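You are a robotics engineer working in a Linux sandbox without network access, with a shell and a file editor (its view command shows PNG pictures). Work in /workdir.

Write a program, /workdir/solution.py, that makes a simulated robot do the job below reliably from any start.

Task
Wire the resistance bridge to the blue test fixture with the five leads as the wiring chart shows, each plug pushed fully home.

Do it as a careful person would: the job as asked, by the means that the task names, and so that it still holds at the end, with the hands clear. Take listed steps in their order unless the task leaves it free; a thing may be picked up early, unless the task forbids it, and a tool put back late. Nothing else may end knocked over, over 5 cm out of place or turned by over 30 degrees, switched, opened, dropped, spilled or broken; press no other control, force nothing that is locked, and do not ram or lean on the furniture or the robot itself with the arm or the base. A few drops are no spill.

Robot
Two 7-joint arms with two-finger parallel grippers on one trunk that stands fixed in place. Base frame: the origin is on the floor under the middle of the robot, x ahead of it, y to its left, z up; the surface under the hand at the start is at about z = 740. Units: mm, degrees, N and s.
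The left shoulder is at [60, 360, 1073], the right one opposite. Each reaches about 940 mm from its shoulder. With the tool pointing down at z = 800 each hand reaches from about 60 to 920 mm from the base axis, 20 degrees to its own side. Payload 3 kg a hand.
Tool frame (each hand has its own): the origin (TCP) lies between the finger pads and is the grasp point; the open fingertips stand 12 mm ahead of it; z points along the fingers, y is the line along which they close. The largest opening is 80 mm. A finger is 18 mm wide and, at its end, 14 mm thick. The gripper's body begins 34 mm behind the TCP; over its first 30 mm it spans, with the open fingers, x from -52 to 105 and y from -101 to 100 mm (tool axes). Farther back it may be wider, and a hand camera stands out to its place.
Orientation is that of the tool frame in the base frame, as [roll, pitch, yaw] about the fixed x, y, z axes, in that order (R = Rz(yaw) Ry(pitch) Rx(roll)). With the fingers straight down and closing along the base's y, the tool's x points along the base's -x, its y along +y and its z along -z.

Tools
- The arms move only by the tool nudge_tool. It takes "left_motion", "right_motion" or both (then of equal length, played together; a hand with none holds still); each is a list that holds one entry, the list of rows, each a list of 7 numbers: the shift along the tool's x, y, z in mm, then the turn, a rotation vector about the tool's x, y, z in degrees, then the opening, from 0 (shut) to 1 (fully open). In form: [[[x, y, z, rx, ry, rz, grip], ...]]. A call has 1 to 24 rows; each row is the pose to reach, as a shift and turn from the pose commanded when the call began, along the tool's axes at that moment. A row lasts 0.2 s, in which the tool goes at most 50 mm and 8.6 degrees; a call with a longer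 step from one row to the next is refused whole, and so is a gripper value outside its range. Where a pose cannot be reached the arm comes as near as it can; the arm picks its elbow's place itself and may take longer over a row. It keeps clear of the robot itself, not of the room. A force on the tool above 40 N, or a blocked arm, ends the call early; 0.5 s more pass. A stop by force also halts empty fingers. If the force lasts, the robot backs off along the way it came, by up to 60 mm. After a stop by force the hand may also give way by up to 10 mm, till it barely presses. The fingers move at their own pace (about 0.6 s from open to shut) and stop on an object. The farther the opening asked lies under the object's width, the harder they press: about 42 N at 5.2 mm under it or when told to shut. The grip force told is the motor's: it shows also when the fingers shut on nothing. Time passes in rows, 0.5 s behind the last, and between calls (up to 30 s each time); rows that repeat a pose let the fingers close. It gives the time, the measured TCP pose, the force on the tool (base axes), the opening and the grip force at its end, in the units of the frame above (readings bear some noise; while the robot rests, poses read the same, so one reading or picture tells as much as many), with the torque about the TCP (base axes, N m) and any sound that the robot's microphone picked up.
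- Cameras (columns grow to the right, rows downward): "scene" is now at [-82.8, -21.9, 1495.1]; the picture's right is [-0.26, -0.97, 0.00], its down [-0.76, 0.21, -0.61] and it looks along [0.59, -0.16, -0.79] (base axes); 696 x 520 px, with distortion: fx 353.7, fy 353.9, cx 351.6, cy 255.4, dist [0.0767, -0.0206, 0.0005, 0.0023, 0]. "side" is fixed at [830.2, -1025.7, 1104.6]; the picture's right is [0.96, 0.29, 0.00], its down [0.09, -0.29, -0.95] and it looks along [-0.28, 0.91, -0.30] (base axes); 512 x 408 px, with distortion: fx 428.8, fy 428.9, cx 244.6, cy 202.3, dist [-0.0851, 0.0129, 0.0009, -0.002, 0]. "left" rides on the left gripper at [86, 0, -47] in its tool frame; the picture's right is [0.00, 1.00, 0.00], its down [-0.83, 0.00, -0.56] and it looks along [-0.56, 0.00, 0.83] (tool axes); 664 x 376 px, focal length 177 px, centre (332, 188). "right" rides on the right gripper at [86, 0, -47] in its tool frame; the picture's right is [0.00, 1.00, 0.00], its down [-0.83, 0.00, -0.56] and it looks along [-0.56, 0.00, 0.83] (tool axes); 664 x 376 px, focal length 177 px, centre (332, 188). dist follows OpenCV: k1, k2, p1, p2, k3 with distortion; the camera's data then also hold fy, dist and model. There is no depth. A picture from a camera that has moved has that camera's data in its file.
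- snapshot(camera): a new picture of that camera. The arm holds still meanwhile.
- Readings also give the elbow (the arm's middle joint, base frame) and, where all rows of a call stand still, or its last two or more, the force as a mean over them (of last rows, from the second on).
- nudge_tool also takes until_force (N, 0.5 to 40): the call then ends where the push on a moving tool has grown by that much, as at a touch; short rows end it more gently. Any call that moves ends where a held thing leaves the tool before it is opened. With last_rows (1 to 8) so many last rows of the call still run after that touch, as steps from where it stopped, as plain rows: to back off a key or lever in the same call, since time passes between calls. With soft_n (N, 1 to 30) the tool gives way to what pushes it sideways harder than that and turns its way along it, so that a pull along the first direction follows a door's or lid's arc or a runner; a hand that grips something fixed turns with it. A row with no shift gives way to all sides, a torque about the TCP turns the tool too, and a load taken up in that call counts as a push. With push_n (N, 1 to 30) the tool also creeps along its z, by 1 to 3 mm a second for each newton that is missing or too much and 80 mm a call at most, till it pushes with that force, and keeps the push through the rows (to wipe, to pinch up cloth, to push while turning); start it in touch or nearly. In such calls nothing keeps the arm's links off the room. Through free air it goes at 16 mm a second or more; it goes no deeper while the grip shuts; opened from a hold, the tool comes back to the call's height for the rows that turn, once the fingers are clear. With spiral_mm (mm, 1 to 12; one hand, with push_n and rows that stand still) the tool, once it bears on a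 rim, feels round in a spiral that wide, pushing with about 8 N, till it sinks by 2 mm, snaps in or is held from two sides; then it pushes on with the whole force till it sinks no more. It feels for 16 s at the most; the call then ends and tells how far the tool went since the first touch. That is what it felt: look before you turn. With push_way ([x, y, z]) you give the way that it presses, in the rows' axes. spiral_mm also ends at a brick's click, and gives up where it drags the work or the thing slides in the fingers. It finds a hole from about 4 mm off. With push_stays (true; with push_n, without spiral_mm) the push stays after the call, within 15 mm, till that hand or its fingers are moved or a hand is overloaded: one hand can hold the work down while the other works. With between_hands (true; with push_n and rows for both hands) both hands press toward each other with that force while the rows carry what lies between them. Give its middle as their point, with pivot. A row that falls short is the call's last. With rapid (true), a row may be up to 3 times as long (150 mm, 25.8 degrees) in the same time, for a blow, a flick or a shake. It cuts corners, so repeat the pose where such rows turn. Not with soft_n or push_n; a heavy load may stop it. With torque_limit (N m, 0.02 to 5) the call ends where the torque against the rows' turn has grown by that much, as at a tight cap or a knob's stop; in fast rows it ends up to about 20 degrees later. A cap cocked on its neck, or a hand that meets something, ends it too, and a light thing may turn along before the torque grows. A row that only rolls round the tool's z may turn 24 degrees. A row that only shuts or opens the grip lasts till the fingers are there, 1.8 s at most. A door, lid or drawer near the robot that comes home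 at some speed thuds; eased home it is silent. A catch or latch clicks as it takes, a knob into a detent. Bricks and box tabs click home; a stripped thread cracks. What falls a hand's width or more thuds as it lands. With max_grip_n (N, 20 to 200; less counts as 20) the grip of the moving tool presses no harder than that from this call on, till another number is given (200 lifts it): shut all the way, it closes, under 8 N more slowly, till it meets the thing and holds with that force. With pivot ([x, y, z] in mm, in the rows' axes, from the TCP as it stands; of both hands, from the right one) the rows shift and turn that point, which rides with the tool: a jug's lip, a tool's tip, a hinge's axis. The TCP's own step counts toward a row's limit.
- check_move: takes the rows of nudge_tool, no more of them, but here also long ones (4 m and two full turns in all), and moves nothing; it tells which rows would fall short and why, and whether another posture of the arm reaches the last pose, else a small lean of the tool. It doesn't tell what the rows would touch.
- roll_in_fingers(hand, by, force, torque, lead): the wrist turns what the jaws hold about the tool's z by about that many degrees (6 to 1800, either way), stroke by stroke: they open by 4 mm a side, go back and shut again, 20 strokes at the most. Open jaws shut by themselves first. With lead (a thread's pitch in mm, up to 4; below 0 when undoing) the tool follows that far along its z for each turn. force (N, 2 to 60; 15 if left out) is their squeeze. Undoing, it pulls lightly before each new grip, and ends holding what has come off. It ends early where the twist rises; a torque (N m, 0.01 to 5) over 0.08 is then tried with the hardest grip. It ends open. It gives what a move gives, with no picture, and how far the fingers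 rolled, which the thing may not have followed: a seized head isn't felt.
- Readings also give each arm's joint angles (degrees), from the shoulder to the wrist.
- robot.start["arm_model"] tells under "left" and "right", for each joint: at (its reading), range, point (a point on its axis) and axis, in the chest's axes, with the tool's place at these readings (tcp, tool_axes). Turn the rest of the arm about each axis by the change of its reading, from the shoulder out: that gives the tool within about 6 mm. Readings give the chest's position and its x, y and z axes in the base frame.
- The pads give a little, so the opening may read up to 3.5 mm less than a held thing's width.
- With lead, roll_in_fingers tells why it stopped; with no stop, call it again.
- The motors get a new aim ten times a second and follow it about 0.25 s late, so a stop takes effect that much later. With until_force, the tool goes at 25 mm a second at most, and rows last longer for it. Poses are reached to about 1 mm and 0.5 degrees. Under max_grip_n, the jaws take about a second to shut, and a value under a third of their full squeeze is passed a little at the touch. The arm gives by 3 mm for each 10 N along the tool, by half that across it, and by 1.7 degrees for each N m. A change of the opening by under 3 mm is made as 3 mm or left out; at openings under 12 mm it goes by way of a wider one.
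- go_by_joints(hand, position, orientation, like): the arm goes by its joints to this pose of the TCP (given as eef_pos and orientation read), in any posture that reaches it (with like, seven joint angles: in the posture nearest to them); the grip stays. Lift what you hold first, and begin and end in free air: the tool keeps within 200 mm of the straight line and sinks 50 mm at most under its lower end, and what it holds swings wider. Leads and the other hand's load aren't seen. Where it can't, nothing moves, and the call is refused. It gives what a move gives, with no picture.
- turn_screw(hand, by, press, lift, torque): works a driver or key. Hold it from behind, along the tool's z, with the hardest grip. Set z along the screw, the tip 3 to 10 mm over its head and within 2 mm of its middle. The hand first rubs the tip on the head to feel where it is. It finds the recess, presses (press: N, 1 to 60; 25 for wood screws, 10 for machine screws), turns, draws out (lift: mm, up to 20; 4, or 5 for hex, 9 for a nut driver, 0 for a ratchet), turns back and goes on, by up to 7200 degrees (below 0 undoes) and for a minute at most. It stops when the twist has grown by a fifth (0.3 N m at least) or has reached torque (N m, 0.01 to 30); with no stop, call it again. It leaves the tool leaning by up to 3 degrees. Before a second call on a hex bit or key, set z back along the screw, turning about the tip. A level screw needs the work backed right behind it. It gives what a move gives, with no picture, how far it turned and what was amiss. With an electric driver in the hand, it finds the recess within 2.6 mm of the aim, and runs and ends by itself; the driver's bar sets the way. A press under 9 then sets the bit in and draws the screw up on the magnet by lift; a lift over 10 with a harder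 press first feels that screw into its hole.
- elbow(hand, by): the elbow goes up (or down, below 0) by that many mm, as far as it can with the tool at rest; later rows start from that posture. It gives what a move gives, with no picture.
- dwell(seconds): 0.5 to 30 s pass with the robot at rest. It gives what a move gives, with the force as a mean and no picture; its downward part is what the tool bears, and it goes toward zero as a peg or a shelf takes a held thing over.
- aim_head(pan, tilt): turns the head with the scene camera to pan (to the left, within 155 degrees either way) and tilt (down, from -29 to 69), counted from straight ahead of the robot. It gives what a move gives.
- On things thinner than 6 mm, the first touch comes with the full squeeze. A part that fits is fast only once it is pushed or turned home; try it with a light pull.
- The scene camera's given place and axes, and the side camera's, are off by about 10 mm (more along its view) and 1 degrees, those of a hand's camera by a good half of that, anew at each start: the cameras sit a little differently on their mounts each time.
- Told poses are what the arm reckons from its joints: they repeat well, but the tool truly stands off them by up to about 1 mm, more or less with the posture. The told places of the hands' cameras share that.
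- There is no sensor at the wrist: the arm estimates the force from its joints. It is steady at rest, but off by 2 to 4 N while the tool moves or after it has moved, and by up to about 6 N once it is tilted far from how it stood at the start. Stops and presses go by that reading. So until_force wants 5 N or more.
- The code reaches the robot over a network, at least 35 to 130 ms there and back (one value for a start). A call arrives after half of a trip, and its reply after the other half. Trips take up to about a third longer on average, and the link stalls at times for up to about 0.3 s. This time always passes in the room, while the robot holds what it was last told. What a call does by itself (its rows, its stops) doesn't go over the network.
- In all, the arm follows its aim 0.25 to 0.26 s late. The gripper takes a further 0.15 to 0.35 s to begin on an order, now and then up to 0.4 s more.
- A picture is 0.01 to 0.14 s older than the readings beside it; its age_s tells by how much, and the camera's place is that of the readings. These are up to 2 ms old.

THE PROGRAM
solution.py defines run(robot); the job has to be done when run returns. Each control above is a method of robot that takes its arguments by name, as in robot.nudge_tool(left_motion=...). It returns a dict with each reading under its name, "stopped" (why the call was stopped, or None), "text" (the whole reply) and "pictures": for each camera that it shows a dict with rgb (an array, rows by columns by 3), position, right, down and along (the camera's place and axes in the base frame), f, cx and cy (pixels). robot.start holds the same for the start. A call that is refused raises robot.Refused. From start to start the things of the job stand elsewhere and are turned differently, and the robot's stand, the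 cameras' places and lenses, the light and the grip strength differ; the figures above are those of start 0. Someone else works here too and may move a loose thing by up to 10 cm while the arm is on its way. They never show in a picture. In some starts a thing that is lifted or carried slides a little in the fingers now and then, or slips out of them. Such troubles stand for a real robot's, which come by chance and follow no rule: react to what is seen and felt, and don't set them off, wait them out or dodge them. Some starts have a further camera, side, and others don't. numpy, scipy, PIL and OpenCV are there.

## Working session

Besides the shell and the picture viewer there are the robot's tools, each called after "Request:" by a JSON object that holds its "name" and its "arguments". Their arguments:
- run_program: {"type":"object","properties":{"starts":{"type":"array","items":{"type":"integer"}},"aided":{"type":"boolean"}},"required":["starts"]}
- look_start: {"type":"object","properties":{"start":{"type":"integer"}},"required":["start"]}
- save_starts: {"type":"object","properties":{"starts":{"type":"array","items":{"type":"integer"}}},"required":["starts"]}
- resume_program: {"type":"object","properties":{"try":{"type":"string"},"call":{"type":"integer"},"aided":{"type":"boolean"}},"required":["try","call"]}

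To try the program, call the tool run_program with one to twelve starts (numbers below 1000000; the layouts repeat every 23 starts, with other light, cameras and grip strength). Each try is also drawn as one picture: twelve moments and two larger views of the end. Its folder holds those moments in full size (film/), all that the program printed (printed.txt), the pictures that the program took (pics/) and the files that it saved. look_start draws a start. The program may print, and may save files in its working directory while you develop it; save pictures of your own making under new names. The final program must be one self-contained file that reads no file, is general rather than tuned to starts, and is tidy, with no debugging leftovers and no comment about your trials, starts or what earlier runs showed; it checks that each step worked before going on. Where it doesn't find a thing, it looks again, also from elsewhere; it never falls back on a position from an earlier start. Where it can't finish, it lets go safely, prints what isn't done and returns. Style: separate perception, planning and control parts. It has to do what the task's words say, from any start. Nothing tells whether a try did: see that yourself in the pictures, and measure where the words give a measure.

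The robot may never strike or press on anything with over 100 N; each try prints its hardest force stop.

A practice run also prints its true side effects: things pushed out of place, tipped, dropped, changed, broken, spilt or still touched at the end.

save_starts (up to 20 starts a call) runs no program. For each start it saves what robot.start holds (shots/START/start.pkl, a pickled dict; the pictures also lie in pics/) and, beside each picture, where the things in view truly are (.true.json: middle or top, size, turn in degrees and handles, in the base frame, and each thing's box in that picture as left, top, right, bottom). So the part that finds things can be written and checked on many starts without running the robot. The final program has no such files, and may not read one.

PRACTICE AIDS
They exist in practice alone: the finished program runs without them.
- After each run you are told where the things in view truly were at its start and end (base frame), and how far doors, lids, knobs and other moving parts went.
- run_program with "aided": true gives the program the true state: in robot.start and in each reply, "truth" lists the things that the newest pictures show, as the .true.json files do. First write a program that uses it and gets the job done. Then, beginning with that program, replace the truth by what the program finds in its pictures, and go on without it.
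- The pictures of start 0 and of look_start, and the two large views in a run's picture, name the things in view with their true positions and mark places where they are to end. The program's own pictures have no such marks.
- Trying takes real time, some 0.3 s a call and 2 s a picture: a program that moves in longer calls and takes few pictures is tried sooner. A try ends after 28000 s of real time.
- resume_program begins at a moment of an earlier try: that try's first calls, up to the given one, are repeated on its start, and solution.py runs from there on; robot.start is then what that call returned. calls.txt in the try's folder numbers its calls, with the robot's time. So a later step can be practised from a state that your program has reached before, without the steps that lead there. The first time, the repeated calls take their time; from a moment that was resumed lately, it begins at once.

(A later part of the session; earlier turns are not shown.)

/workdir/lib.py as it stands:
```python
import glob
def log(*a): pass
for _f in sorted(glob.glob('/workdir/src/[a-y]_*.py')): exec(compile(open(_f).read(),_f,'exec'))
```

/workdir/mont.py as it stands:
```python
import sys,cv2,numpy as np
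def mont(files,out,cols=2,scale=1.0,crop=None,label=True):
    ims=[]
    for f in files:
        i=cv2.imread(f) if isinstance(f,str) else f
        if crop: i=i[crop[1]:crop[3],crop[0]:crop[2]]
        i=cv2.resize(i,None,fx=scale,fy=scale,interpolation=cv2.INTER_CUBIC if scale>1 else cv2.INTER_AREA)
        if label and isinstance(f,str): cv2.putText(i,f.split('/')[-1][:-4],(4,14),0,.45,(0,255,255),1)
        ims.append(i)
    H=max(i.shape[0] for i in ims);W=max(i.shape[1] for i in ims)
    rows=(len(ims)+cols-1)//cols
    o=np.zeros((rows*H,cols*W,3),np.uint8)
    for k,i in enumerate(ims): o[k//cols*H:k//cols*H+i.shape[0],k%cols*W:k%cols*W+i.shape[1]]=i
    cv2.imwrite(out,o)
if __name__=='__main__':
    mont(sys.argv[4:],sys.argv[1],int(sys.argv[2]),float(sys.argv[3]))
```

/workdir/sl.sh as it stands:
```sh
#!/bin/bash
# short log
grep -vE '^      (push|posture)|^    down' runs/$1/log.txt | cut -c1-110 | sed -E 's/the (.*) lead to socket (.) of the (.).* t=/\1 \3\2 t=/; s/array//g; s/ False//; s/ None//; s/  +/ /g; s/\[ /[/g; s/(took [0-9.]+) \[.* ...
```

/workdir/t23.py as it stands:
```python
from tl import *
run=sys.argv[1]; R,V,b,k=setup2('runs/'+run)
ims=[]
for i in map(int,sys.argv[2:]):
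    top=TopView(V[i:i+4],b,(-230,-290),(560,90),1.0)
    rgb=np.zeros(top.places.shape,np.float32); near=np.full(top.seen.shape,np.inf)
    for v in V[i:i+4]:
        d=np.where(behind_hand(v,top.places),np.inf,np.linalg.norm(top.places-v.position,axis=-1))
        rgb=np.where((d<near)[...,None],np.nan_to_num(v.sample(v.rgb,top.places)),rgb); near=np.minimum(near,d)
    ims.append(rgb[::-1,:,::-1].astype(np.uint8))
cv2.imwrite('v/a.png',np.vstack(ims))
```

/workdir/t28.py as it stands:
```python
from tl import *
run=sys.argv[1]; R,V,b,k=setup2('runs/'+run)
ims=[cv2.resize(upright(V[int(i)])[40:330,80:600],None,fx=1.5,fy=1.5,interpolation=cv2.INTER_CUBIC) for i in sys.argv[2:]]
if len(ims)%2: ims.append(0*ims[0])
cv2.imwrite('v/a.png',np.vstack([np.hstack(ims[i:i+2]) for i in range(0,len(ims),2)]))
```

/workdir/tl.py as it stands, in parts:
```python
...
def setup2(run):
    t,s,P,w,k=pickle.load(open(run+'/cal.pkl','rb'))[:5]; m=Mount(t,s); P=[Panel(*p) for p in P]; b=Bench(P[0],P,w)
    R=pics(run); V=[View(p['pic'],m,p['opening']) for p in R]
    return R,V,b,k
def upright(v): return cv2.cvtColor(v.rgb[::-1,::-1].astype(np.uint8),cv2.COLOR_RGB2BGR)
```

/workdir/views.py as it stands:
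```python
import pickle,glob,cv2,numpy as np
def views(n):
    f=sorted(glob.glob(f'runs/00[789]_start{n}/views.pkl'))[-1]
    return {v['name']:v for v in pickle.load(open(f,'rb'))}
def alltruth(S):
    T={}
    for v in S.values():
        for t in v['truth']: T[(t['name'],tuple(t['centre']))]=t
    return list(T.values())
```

View /workdir/v/a.png

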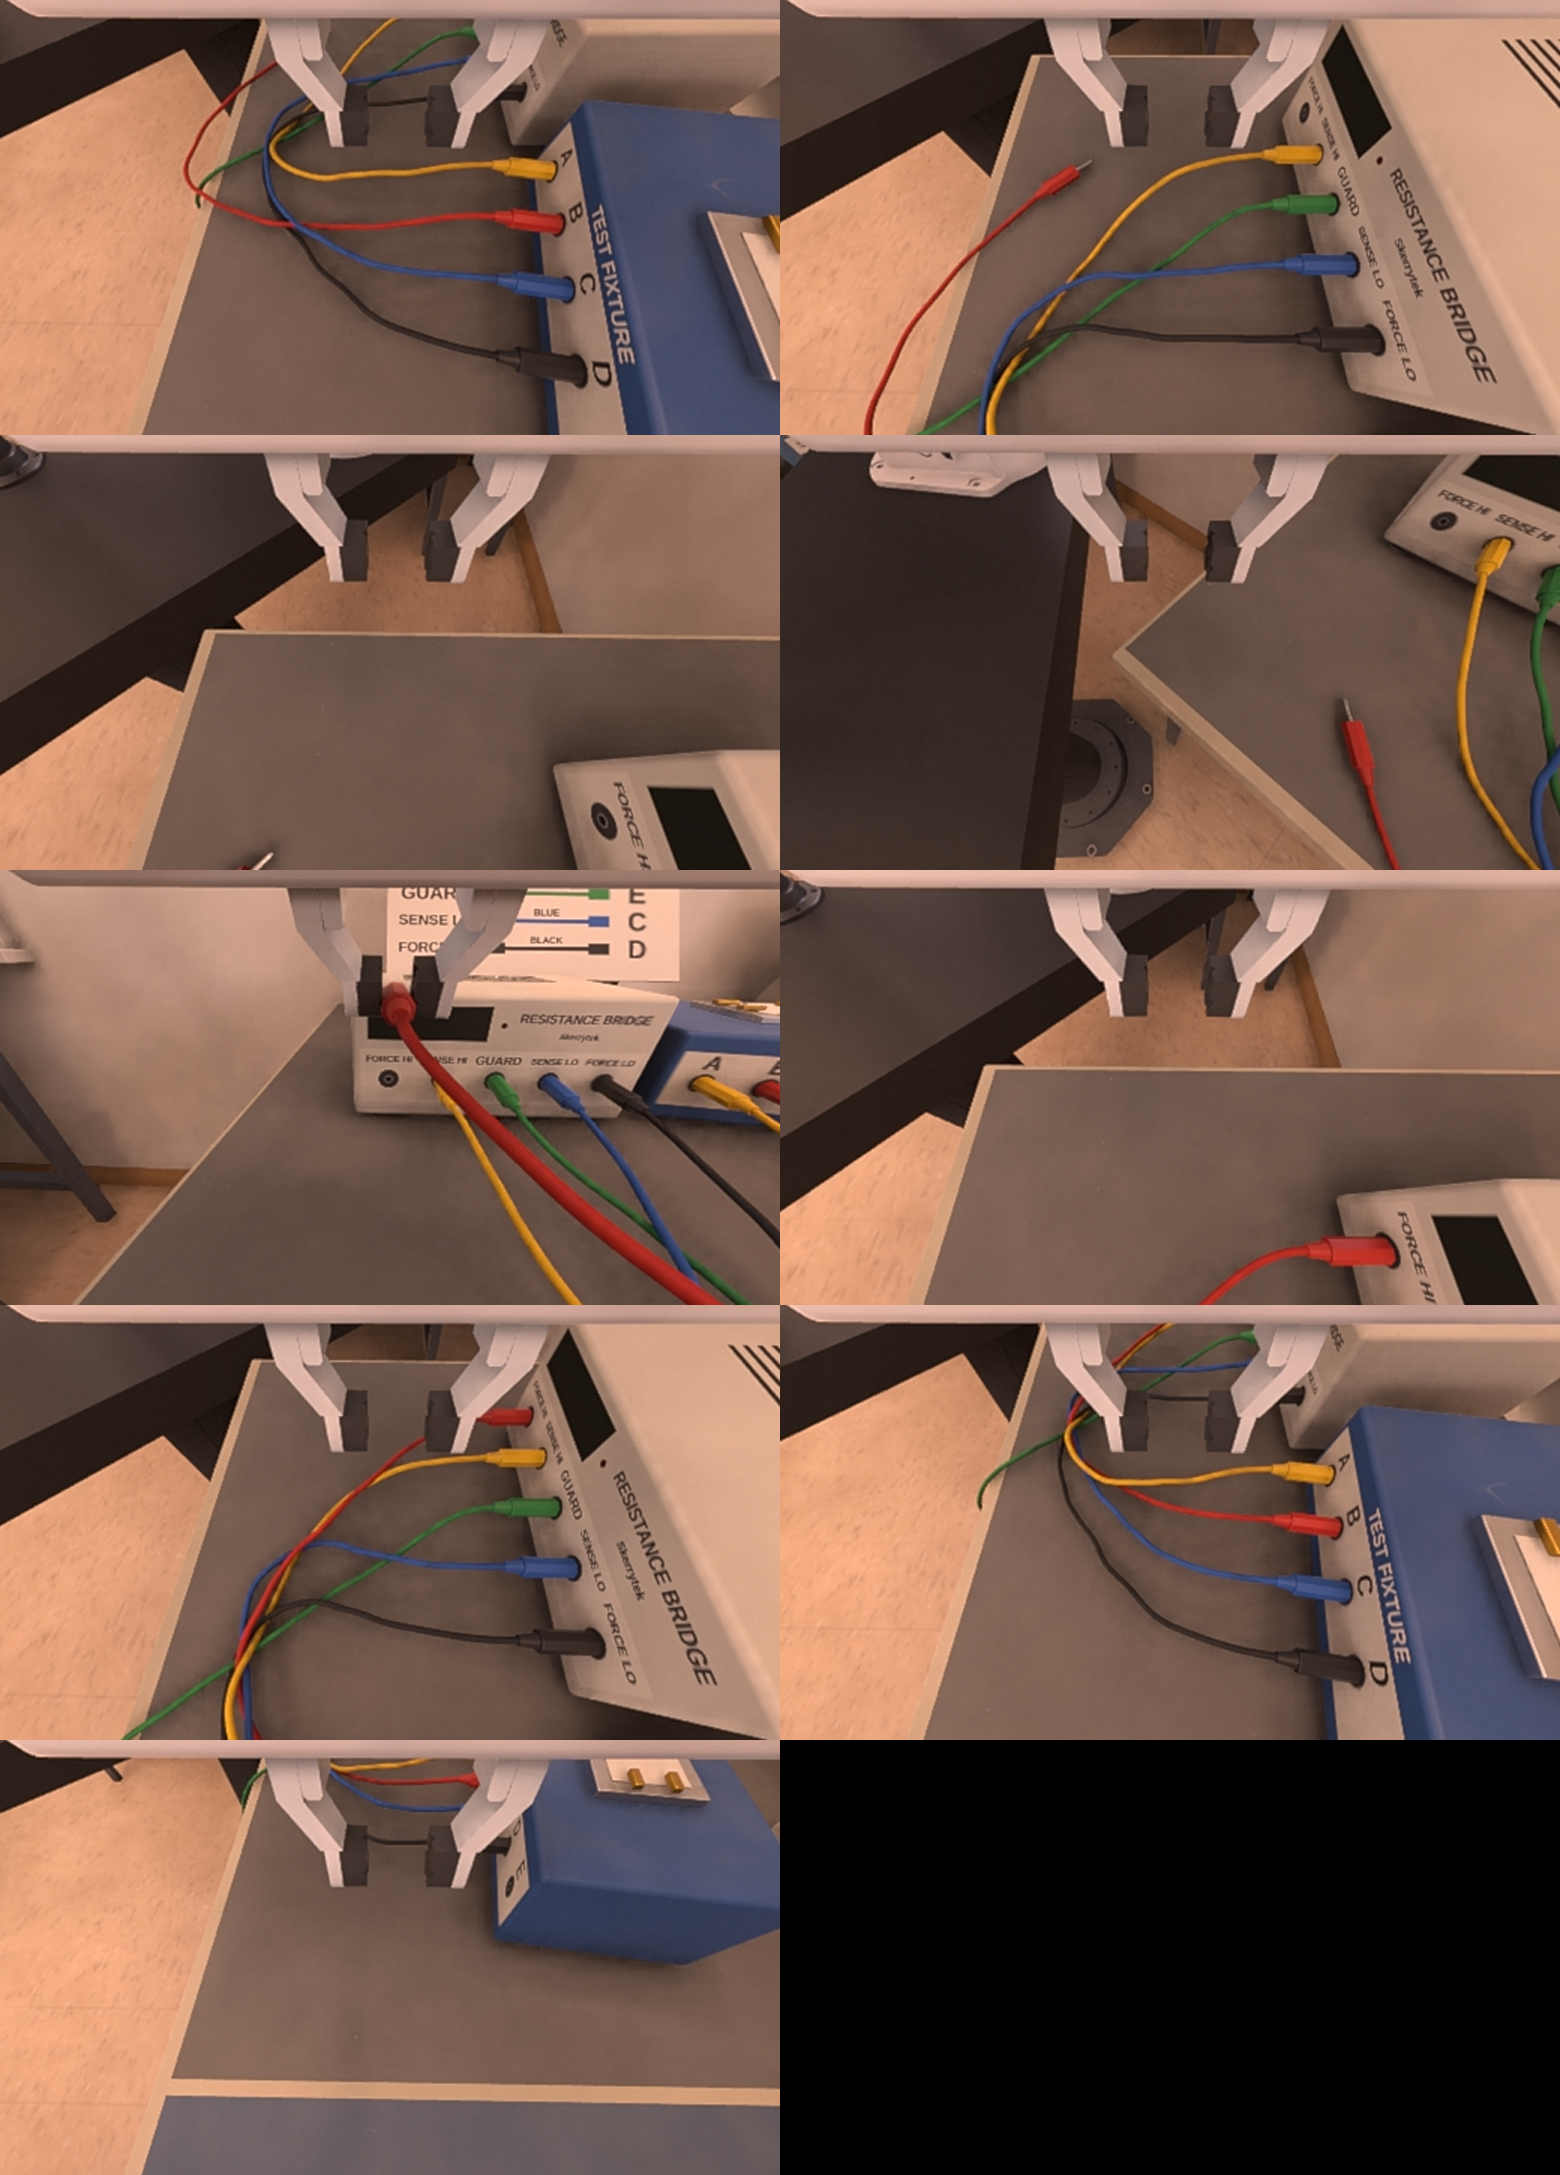

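```bash
cd /workdir && python t23.py 021_start142 73 78 85 96 100 104 108 113 && python - <<'E'
import cv2,numpy as np
a=cv2.imread('/workdir/v/a.png'); h=a.shape[0]//2
cv2.imwrite('/workdir/v/a.png',np.hstack([a[:h],a[h:]]))
E
grep -A8 '^#p104' runs/021_start142/log.txt | cut -c1-200; sed -n 575,625p runs/021_start142/calls.txt | cut -c1-110 | tr '\n' '|'
```

```text
#p104 c586 the green lead to socket 5 of the fixture t=1025
   plug None
   shift 4.2 beh 38 hd -90 lean 0 op 16 [ 152.2 -261.6] (array([ 194.9, -203.7]), -78)
    down [-0.1 -0.7 -0.4] [0.7 1.2 1.5] True [-75.8 -78.2 109.5 136.1  95.8  68.2  59.2]
    took 3.0 [-0.4 -0.8 -0.2]
#p108 c610 the green lead to socket 5 of the fixture t=1078
   plug None
   shift 4.7 beh 58 hd -117 lean 0 op 16 [ 110.3 -239.7] (array([ 166. , -187.7]), -84)
    down [-0.2  0.7 -0.4] [0.7 1.3 0.2] True [-70.  -80.1 108.9 135.   96.4  69.8  93. ]
575 1009.3 s nudge_tool|576 1010.4 s elbow|577 1014.2 s nudge_tool|578 1017.9 s nudge_tool|579 1018.0 s snapshot|580 1019.3 s elbow|581 1021.1 s nudge_tool|582 1021.2 s snapshot|583 1023.1 s nudge_tool|584 1023.2 s snapshot|585 1025.1 s nudge_tool|586 1025.2 s snapshot|587 1031.1 s nudge_tool|588 1035.2 s nudge_tool|589 1038.0 s nudge_tool|590 1041.0 s nudge_tool|591 1042.5 s nudge_tool|592 1045.9 s nudge_tool|593 1049.1 s nudge_tool|594 1052.4 s nudge_tool|595 1053.8 s nudge_tool|596 1056.8 s nudge_tool|597 1058.9 s nudge_tool|598 1060.3 s nudge_tool|599 1062.4 s nudge_tool|600 1063.5 s elbow|601 1067.3 s nudge_tool|602 1071.0 s nudge_tool|603 1071.1 s snapshot|604 1072.4 s elbow|605 1074.2 s nudge_tool|606 1074.3 s snapshot|607 1076.2 s nudge_tool|608 1076.3 s snapshot|609 1078.2 s nudge_tool|610 1078.3 s snapshot|611 1083.3 s nudge_tool|612 1086.5 s nudge_tool|613 1089.8 s nudge_tool|614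 1092.6 s nudge_tool|615 1095.7 s nudge_tool|616 1097.1 s nudge_tool|617 1100.3 s nudge_tool|618 1103.6 s nudge_tool|619 1106.8 s nudge_tool|620 1108.2 s nudge_tool|621 1111.3 s nudge_tool|622 1113.2 s nudge_tool|623 1114.6 s nudge_tool|624 1116.7 s nudge_tool|625 1117.8 s elbow|
```

View /workdir/v/a.png

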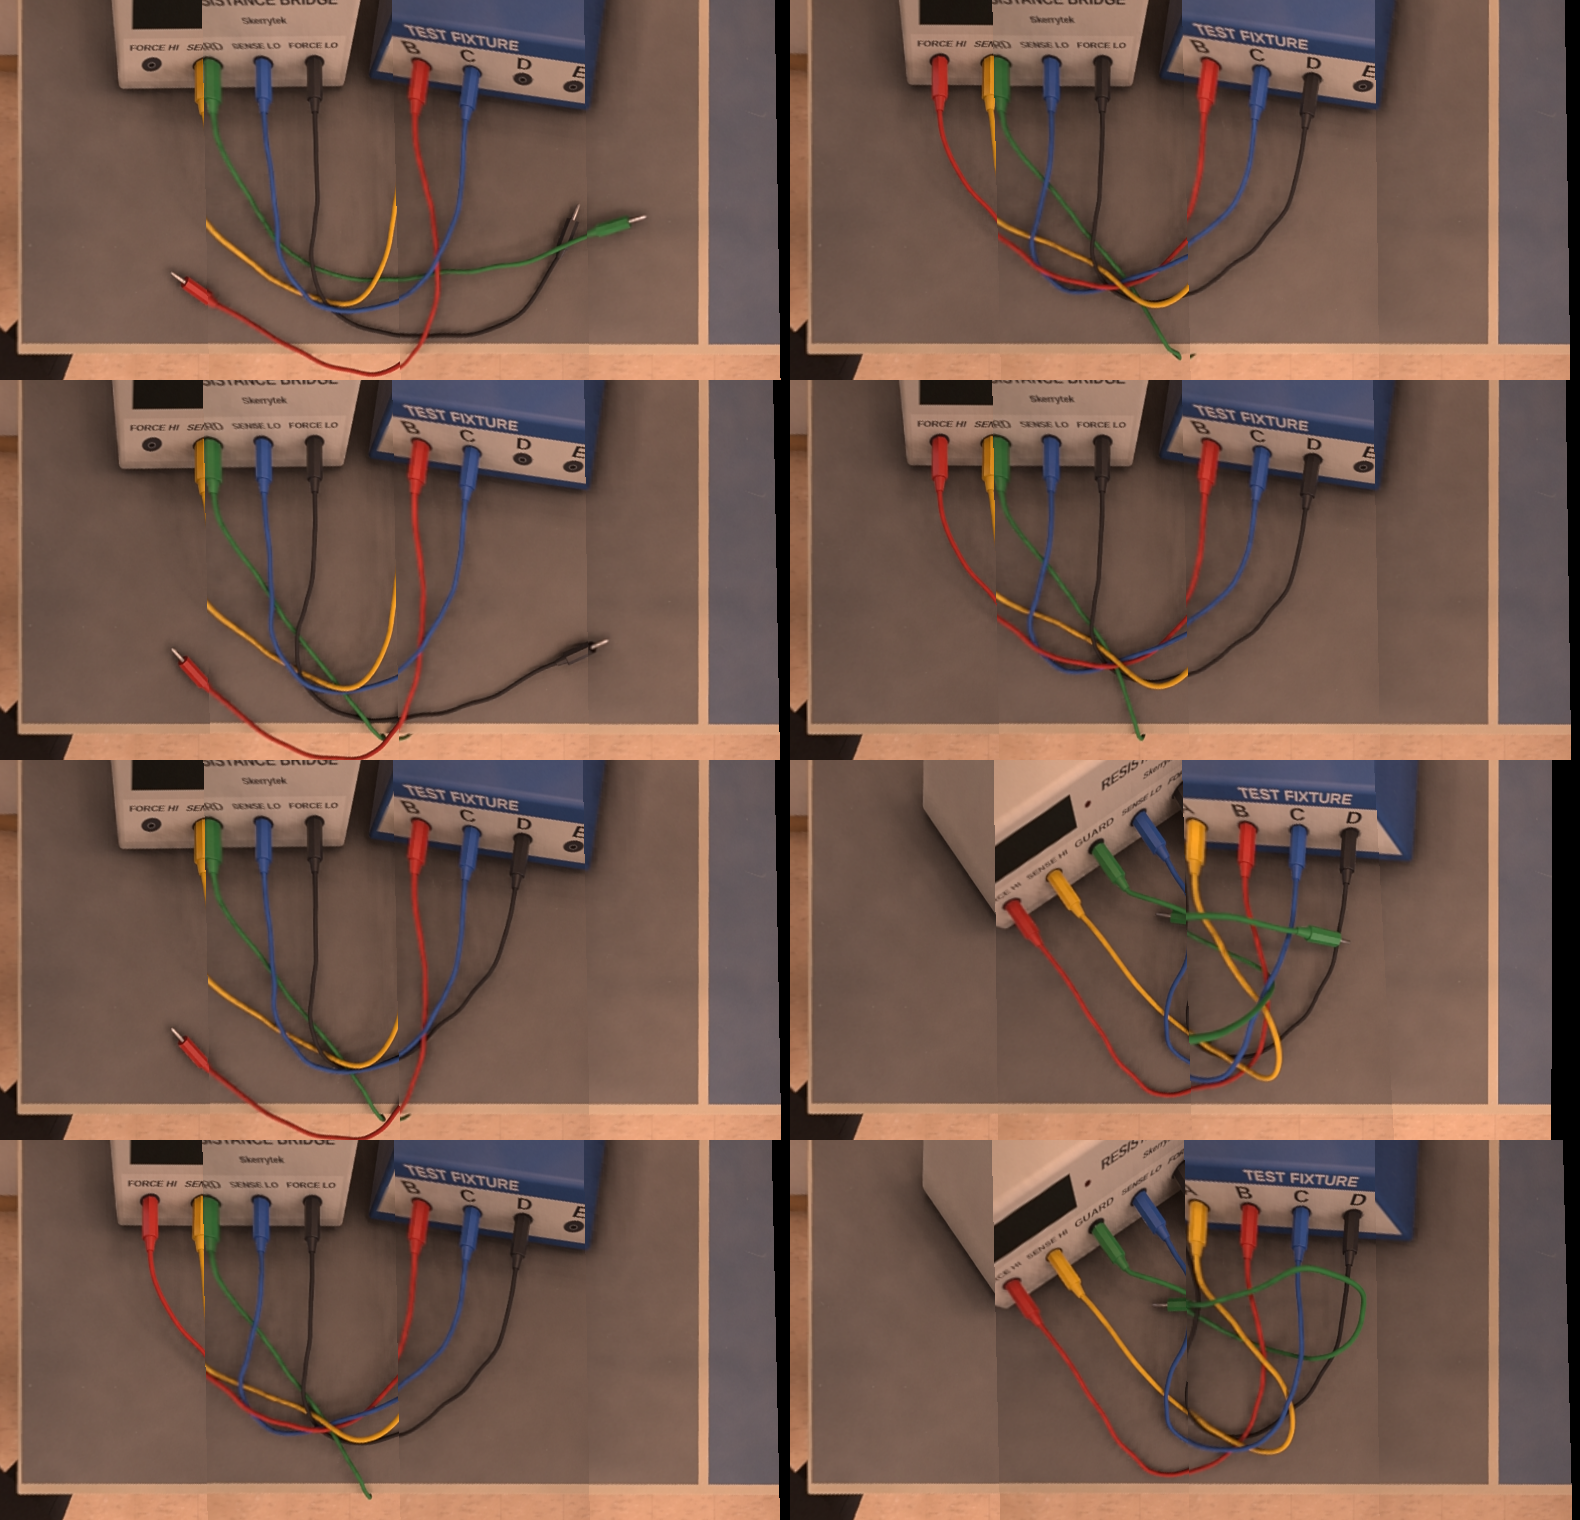

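```bash
cd /workdir && ./sl.sh 021_start159 | tail -n 9 | cut -c1-420; python t28.py 021_start159 103 104 105 106 107 108 109 110
```

```text
#p94 c456 black f4 t=779|plug [389. , -171.3], -12, '0.90'|measure 0.90 -> 0.93 dip -5.2 lift 0.1|insert 0.4 hd -12 lean 26 [381.5 -176.1]|took 11.4 z-0.2|follow 1 0.63 [-1.3 1.8] 0.6|enter 0.0 [-0.6 9. -1.5]|rock -2.2:8.4|rock 0.3:15.6|rock -4.7:17.6|rock 2.8:18.7|rock -7.2:20. SNAP
#p101 c509 red b1 t=870|plug [31.9, -186. ], 108, '0.67'|measure 0.67 -> 0.69 dip 0.5 lift 1.1|insert 5.6 beh 7 hd 108 lean 23 [37.8 -188.8]|took 11.6 z|follow 0 0.82 [0.5 0.4] -0.3|enter 0.0 [0.2 -0.1 -0.4]|spiral [-1.2 5.3 -2.4] sank|rock -3.8:4.8|rock -1.3:10.7|rock -6.3:13.2|rock 1.2:14.6|rock -8.8:16.9|rock -3.8:17.1|left in [24.8 24.7 0. ]|MISHAP the plug didn't go home
#p104 c562 red b1 t=958|follow 0 0.73 [12.2 -3. ] 2.8|follow 0 0.74 [16.8 -7.9] 6.7|follow 0 0.77 [5. -1.5] 1.8|reseat|rock 2.5:14.|rock -2.5:15.1|rock 5.0:15.7|rock -5.0:18.1|rock 0.0:20.1|left in [19.5 29.1 0. ]|MISHAP the plug didn't go home
#p107 c603 red b1 t=1012|follow 0 0.72 [-0.2 3.9] -1.8|reseat
#p112 c628 green f5 t=1041|plug [239.7, -146. ], -33, '0.85'|shift 4.6 beh 38 hd -35 lean 20 [202. -153.7] [188.4, -144.3], -7|took 4.8 z
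#p117 c654 green f5 t=1090|plug [226.1, -118.7], -18, '0.91'|measure 0.91 -> 0.90 dip -1.1 lift 2.9|insert 0.0 hd -18 lean 26 [217.2 -123.2]|took 11.4 z-0.1|follow 1 0.81 [-42.9 4.2] -14.7|follow 1 0.84 [0.7 -0.9] 0.0|enter 0.0 [0. 1.4 -0.3]|spiral [1.1 12.9 2.9] sank|rock 4.3:12.7|rock 6.8:13.1|rock 1.8:14.5|rock 9.3:15.6|rock -0.7:16.7|rock 4.3:18.1|left in [27.7 21.2 0. ]|MISHAP the plug didn't go home
#p121 c703 green f5 t=1181|follow 1 0.79 [3.5 5.8] 2.5|reseat
#p126 c731 blue f3 t=1213|plug [363.8, -237.2], -88, '0.89'|shift 2.1 beh -5 hd -88 lean 0 [367.4 -240.6] [374.9, -228.2], -84|took 11.8 z-0.2
#p131 c759 blue f3 t=1271|plug [371.6, -226.1], -78, '0.89'|measure 0.89 -> 0.88 dip -1.8 lift 0.6|insert 0.0 hd -77 lean 26 [363.2 -220.8]|took 11.4 z-0.2|follow 1 0.74 [-2.5 -1.2] -1.2|enter 0.0 [-0.5 7.8 -0.1]|rock 2.5:15.2|rock -2.5:18. SNAP|follow 1 0.81 [-0.1 -1.3] 0.0|lengths [31.5 32.5 31. 30.5 31. ]|inspect 1 ['yellow', 'red', 'blue', 'black', 'green']|follow 0 0.37 [89.3 -66. ] -16.5|follow 0 0.48 [5.4 45.2
```

View /workdir/v/a.png

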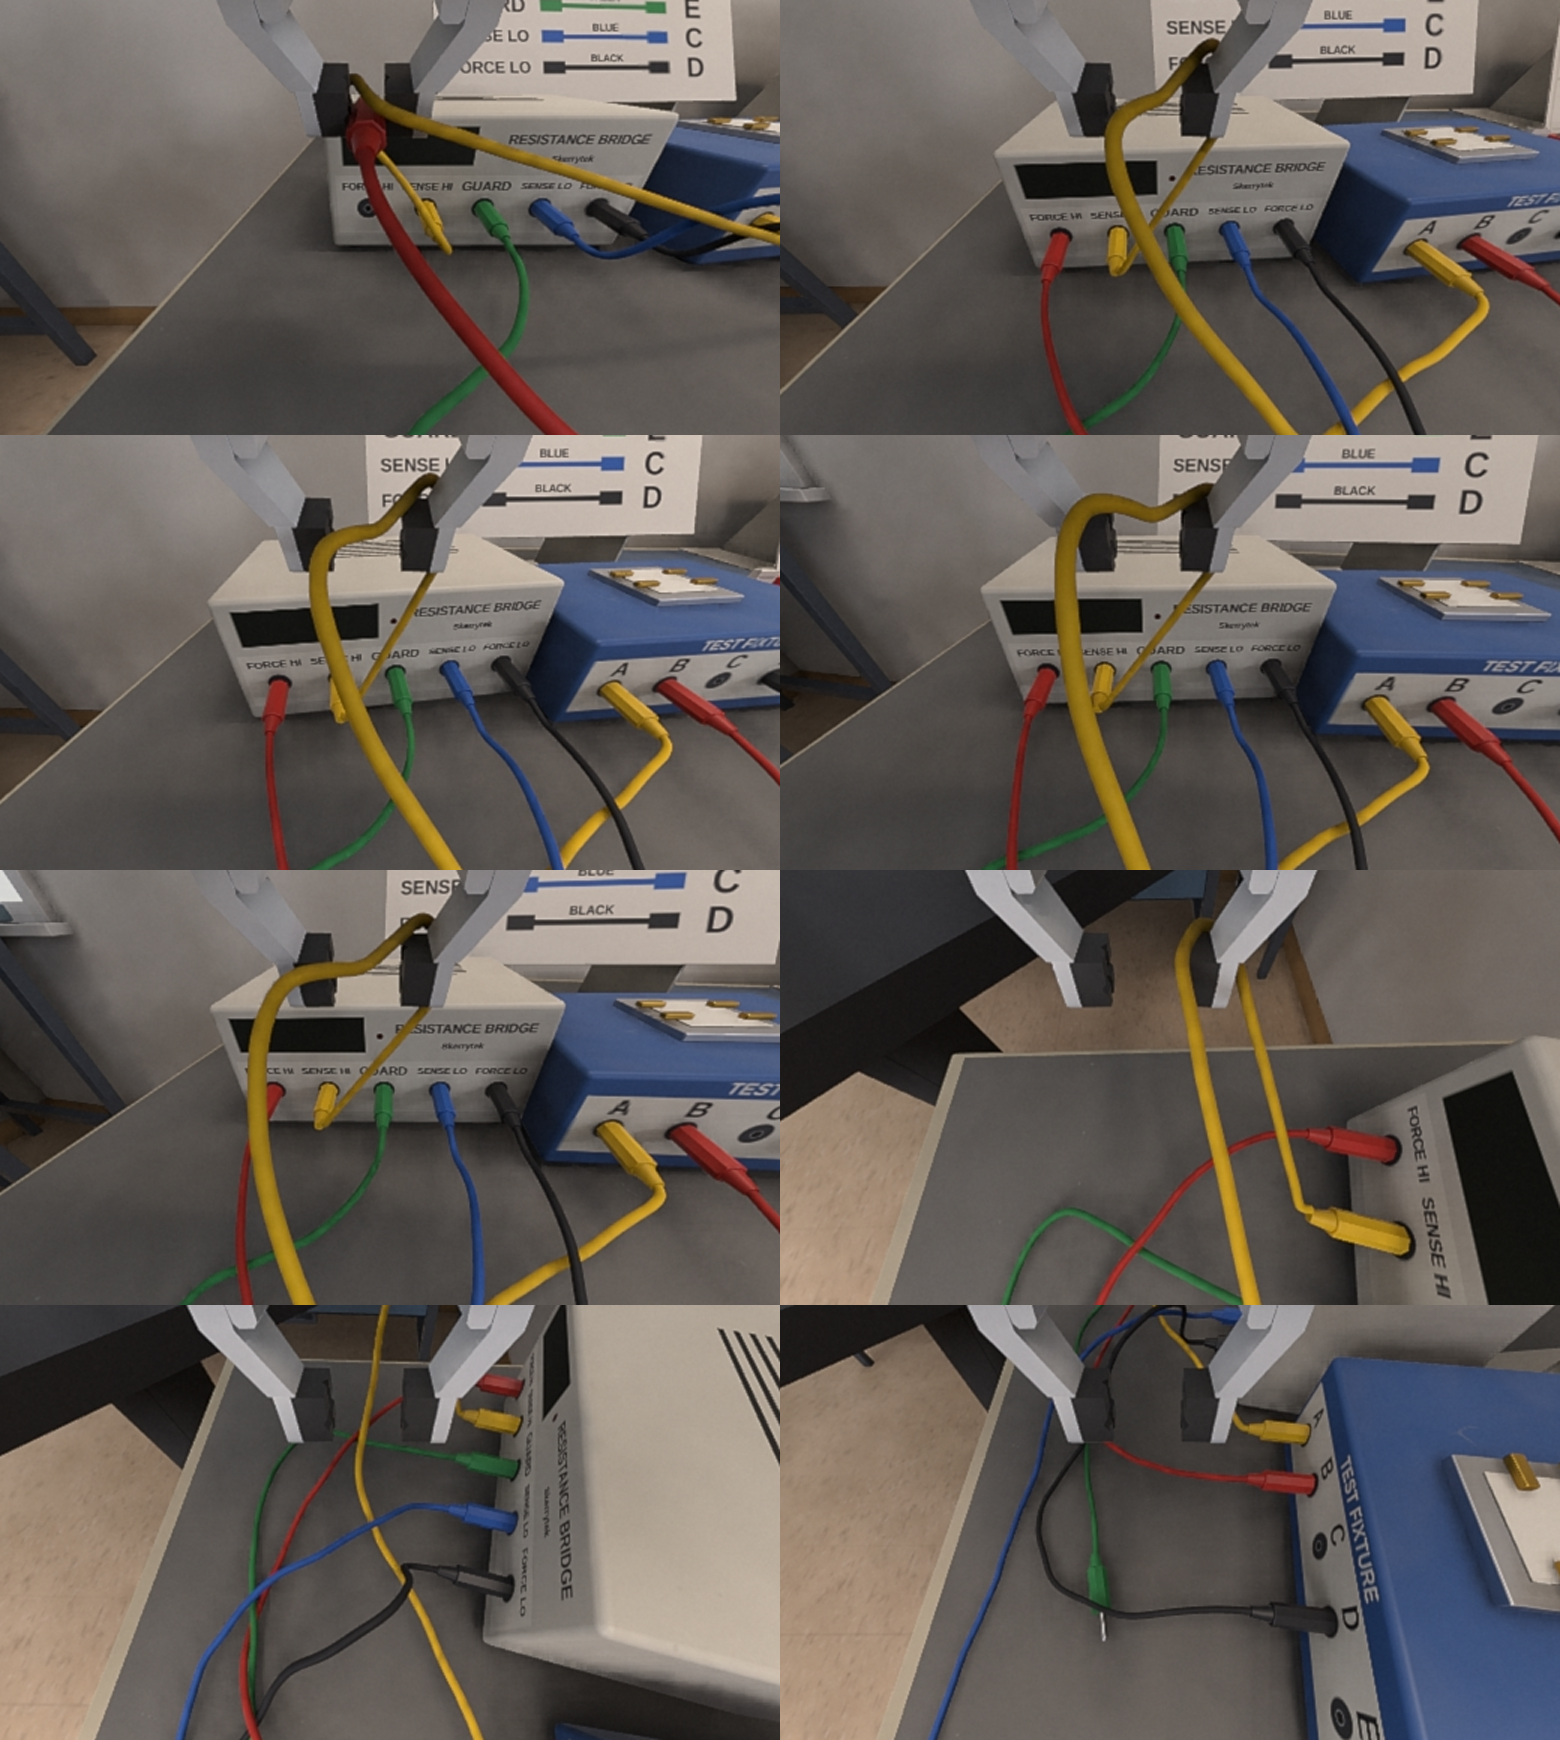

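```bash
cd /workdir && ./sl.sh 021_start153 | cut -c1-400 | awk 'NR<=10 || NR>=17'; python - <<'E'
from tl import *
ims=[]
for run,ii in (('021_start142',(108,109)),('021_start153',(44,45))):
    R,V,b,k=setup2('runs/'+run)
    ims+=[cv2.resize(upright(V[i])[40:330,80:600],None,fx=1.3,fy=1.3,interpolation=cv2.INTER_CUBIC) for i in ii]
cv2.imwrite('v/a.png',np.vstack([np.hstack(ims[i:i+2]) for i in range(0,len(ims),2)]))
E
```

```text
mount [0. -0.1 0.3] [0.6 -1.1 10.1] [[589.9, -6.5, 780.1], 45.1, [794.2, -168.7, 780.1]
#p12 c32 black b5 t=42|plug [-31.4, -138. ], 138, '0.77'|measure 0.77 -> 0.76 dip -5.8 lift 1.6|insert 3.6 hd 138 lean 26 [-21. -137.5]|MISHAP a finger stands on another lead
#p18 c52 black b5 t=74|plug [-31.5, -138.1], 138, '0.77'|shift 5.4 beh -5 hd 138 lean 0 [-36.5 -138.3] [-42. , -137.6], 142|took 11.6 z
#p23 c76 black b5 t=118|plug [-40.4, -138.5], 131, '0.82'|measure 0.82 -> 0.79 dip -5.8 lift 0.5|insert 4.2 beh 7 hd 131 lean 26 [-32.9 -138.9]|MISHAP a finger stands on another lead
#p29 c98 black b5 t=153|plug [-40. , -138.6], 131, '0.84'|shift 6.2 beh -20 hd -48 lean 0 [-60. -137.4] [-57. , -137.4], -43|took 2.4 z3.7
#p34 c123 yellow f1 t=205|plug [368.5, -130.7], -50, '0.90'|shift 5.2 beh 58 hd -44 lean 0 [310.1 -127.5] [272.8, -139.4], -50|took 2.1 z-0.2
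#p39 c151 yellow f1 t=259|plug [362. , -159.9], -61, '0.90'|measure 0.90 -> 0.90 dip -0.5 lift 1.6|insert 2.9 beh 13 hd -61 lean 26 [350. -156.3]|MISHAP a finger stands on another lead
#p45 c172 yellow f1 t=301|plug [362.6, -160.1], -61, '0.90'|shift 4.2 beh 38 hd -55 lean 0 [325.5 -150. ] [300.8, -140.2], -52|took 2.2 z-0.2
#p50 c199 yellow f1 t=358|plug [352. , -158.1], -74, '0.90'|measure 0.90 -> 0.89 dip -0.7 lift 1.3|insert 1.3 hd -73 lean 26 [342.9 -153. ]|took 11.5 z-0.2|follow 1 0.68 [-0.2 0.9] 0.0|enter 0.0 [-0.1 3.8 0.6]|spiral [-0.6 10. 1.5] sank|rock 2.2:9.9|rock 4.7:9.9|rock -0.3:11.1|rock 7.2:11.2|rock -2.8:11.8|rock 2.2:12.1|left in [25.4 23.8 -0.1]|MISHAP the plug didn't go home
#p53 c242 yellow f1 t=450|follow 1 0.83 [0.1 0. ] 0.3|reseat|MISHAP the way down is blocked
#p60 c294 yellow f1 t=511|follow 1 0.82 [-0.3 0. ] 0.6|reseat|MISHAP the place is out of reach
#p61 c303 yellow f1 t=521|follow 1 0.83 [0.3 -0.4] 0.3|reseat|MISHAP the place is out of reach
#p66 c321 blue b4 t=542|plug [-141.9, -207.3], 133, '0.87'|measure 0.87 -> 0.87 dip -1.8 lift 0.8|insert 0.0 hd 133 lean 26 [-131.5 -207.7]|took 11.5 z-0.1|follow 0 0.85 [1.9 1.3] 0.9|enter 0.0 [0.8 2.6 -0.3]|spiral [-0.2 7.9 -2. ] sank|rock -2.8:7.5|rock -0.3:13.|rock -5.3:14.3|rock 2.2:15.5|rock -7.8:15.7|rock -2.8:16.4|left in [24.1 25.3 0. ]|MISHAP the plug didn't go home
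#p69 c370 blue b4 t=620|follow 0 0.84 [0.3 1.8] 0.6|reseat
#p74 c397 red f2 t=652|plug [445.8, -177.8], -44, '0.88'|measure 0.88 -> 0.88 dip -1.8 lift 2.4|insert 0.0 hd -44 lean 26 [436.2 -177.8]|took 11.5 z-0.3|follow 1 0.74 [0. 0.9] 0.0|enter 0.0 [-0.3 7.2 -0.7]|rock 2.5:14.|rock -2.5:15.7 
#p81 c447 green b3 t=731|plug [-144.3, -59.7], 135, '0.87'|shift 2.5 beh -5 hd 135 lean 0 [-149.3 -59.6] [-137.7, -138.7], 154|took 11.6 z
#p86 c471 green b3 t=774|plug [-133.8, -142.6], 156, '0.79'|measure 0.79 -> 0.81 dip 5.8 lift 2.2|insert 0.0 hd 156 lean 18 [-124. -139.1]|took 11.9 z0.1|follow 0 0.79 [0.6 1.3] 0.6|enter 0.0 [0.5 12. 0.1]
#p93 c511 blue f3 t=841|plug [300.6, -227.5], -14, '0.91'|measure 0.91 -> 0.91 dip -0.7 lift 1.0|insert 0.0 hd -14 lean 26 [292.3 -232.2]|took 11.8 z-0.4|follow 1 0.74 [-0.1 0. ] 0.6|enter 0.0 [-0.6 7.4 0.3]|rock 2.5:14.4|rock -2.5:14.5|rock 5.0:15.|rock -5.0:16.8|rock 0.0:17.9 SNAP
#p100 c564 yellow b2 t=927|plug [-85. , -105.6], 115, '0.87'|measure 0.87 -> 0.87 dip -1.2 lift 0.8|insert 0.4 hd 125 lean 26 [-75.1 -109.1]|took 11.8 z|follow 0 0.81 [0.8 1.8] 0.6|enter 0.0 [0.5 8.9 -0.2]
#p107 c606 black f4 t=992|plug [424.7, -54.2], -32, '0.92'|SHORT ow 12 row 12: joint 1 at its end 1 is at the shoulder; short by 4.0 mm and 4.0 degrees [-163.5|measure 0.92 -> 0.92 dip -5.8 lift -0.6|insert 1.4 hd -52 lean 9 [414.9 -56.3]|took 11.8 z0.1|follow 1 0.55 [-0.9 8.2] 5.8|MISHAP the way to the socket is blocked
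#p110 c628 black f4 t=1052|follow 1 0.81 [0.1 -8.3] -5.2
#p115 c640 black f4 t=1068|plug [453.4, -46.2], -35, '0.92'|measure 0.92 -> 0.90 dip -3.5 lift 0.7|insert 0.7 beh 7 hd -45 lean 26 [447. -47.4]|took 11.8 z-0.1|follow 1 0.44 [-0.3 1.3] 0.0|follow 1 0.68 [-0.2 0.4] -0.3|enter 0.0 [-0.2 12.4 0.1]
#p123 c684 red b1 t=1152|plug [0.8, -168. ], 101, '0.81'|shift 6.1 beh 118 hd 107 lean 0 [101. -231.2] [69.6, -194.9], 149|took 2.2 z0.2
#p128 c707 red b1 t=1195|plug [-42.8, -200. ], 96, '0.86'|shift 3.2 beh -20 hd 96 lean 0 [-58.5 -187.7] [-64.7, -221.7], 125|took 2.7 z0.4
#p133 c730 red b1 t=1239|plug [-44.6, -228.5], 103, '0.85'|measure 0.85 -> 0.84 dip -1.2 lift 0.6|insert 0.0 hd 103 lean 26 [-35.7 -234. ]|took 11.5 z0.1|follow 0 0.83 [0.7 1.3] 0.6|enter 0.0 [0.3 12.6 -0.2]
#p140 c769 green f5 t=1304|plug [297.4, -108.7], -23, '0.90'|measure 0.90 -> 0.89 dip -1.1 lift 1.1|insert 0.2 hd -23 lean 26 [288.9 -112.1]|took 11.8 z-0.3|follow 1 0.80 [-0.6 0.9] 0.0|enter 0.0 [0.3 2.8 -0.1]|spiral [-0.2 12.6 0.1] sank|rock 2.5:15.7 SNAP
#p147 c809 black b5 t=1372|plug [37.6, -174.2], 163, '0.66'|shift 2.9 beh -5 hd 163 lean 0 [33.2 -176.5] [38.3, -202.7], 155|took 11.6 z0.2
#p152 c832 black b5 t=1414|plug [42.6, -207.1], 172, '0.63'|shift 2.2 beh -5 hd -7 lean 0 [38.6 -210.2] [46.4, -227.1], -20|took 11.9 z
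#p157 c858 black b5 t=1466|plug|shift 9.1 beh 218 hd -58 lean 0 [243.7 -163.5] [257.1, -164.2], -19|took 2.2 z3.4
#p162 c885 black b5 t=1520|plug [54.7, -201.8], 177, '0.65'|measure 0.65 -> 0.50 dip -3.0 lift 4.8|insert 3.5 beh 7 hd 157 lean 26 [59.8 -197.1]|took 11.9 z0.2|follow 0 0.82 [-0.1 2.6] 0.6|enter 0.0 [0.2 2.8 -0.6]|spiral [0.7 13.7 -5.2] sank|rock -8.2:12.3|rock -5.7:15.5|STOP c916 ['nudge', 'press', 'push_home', 'insert'] [1.8 2.7 -2.6] stopped in row 2 right hand: the for|rock -10.7:16.5|rock -3.
#p165 c939 black b5 t=1610|follow 0 0.68 [5.2 5.5] 3.1|reseat|rock 2.5:14.4|rock -2.5:15.4|rock 5.0:18.|rock -5.0:20.5 SNAP|END wall 2848|
```

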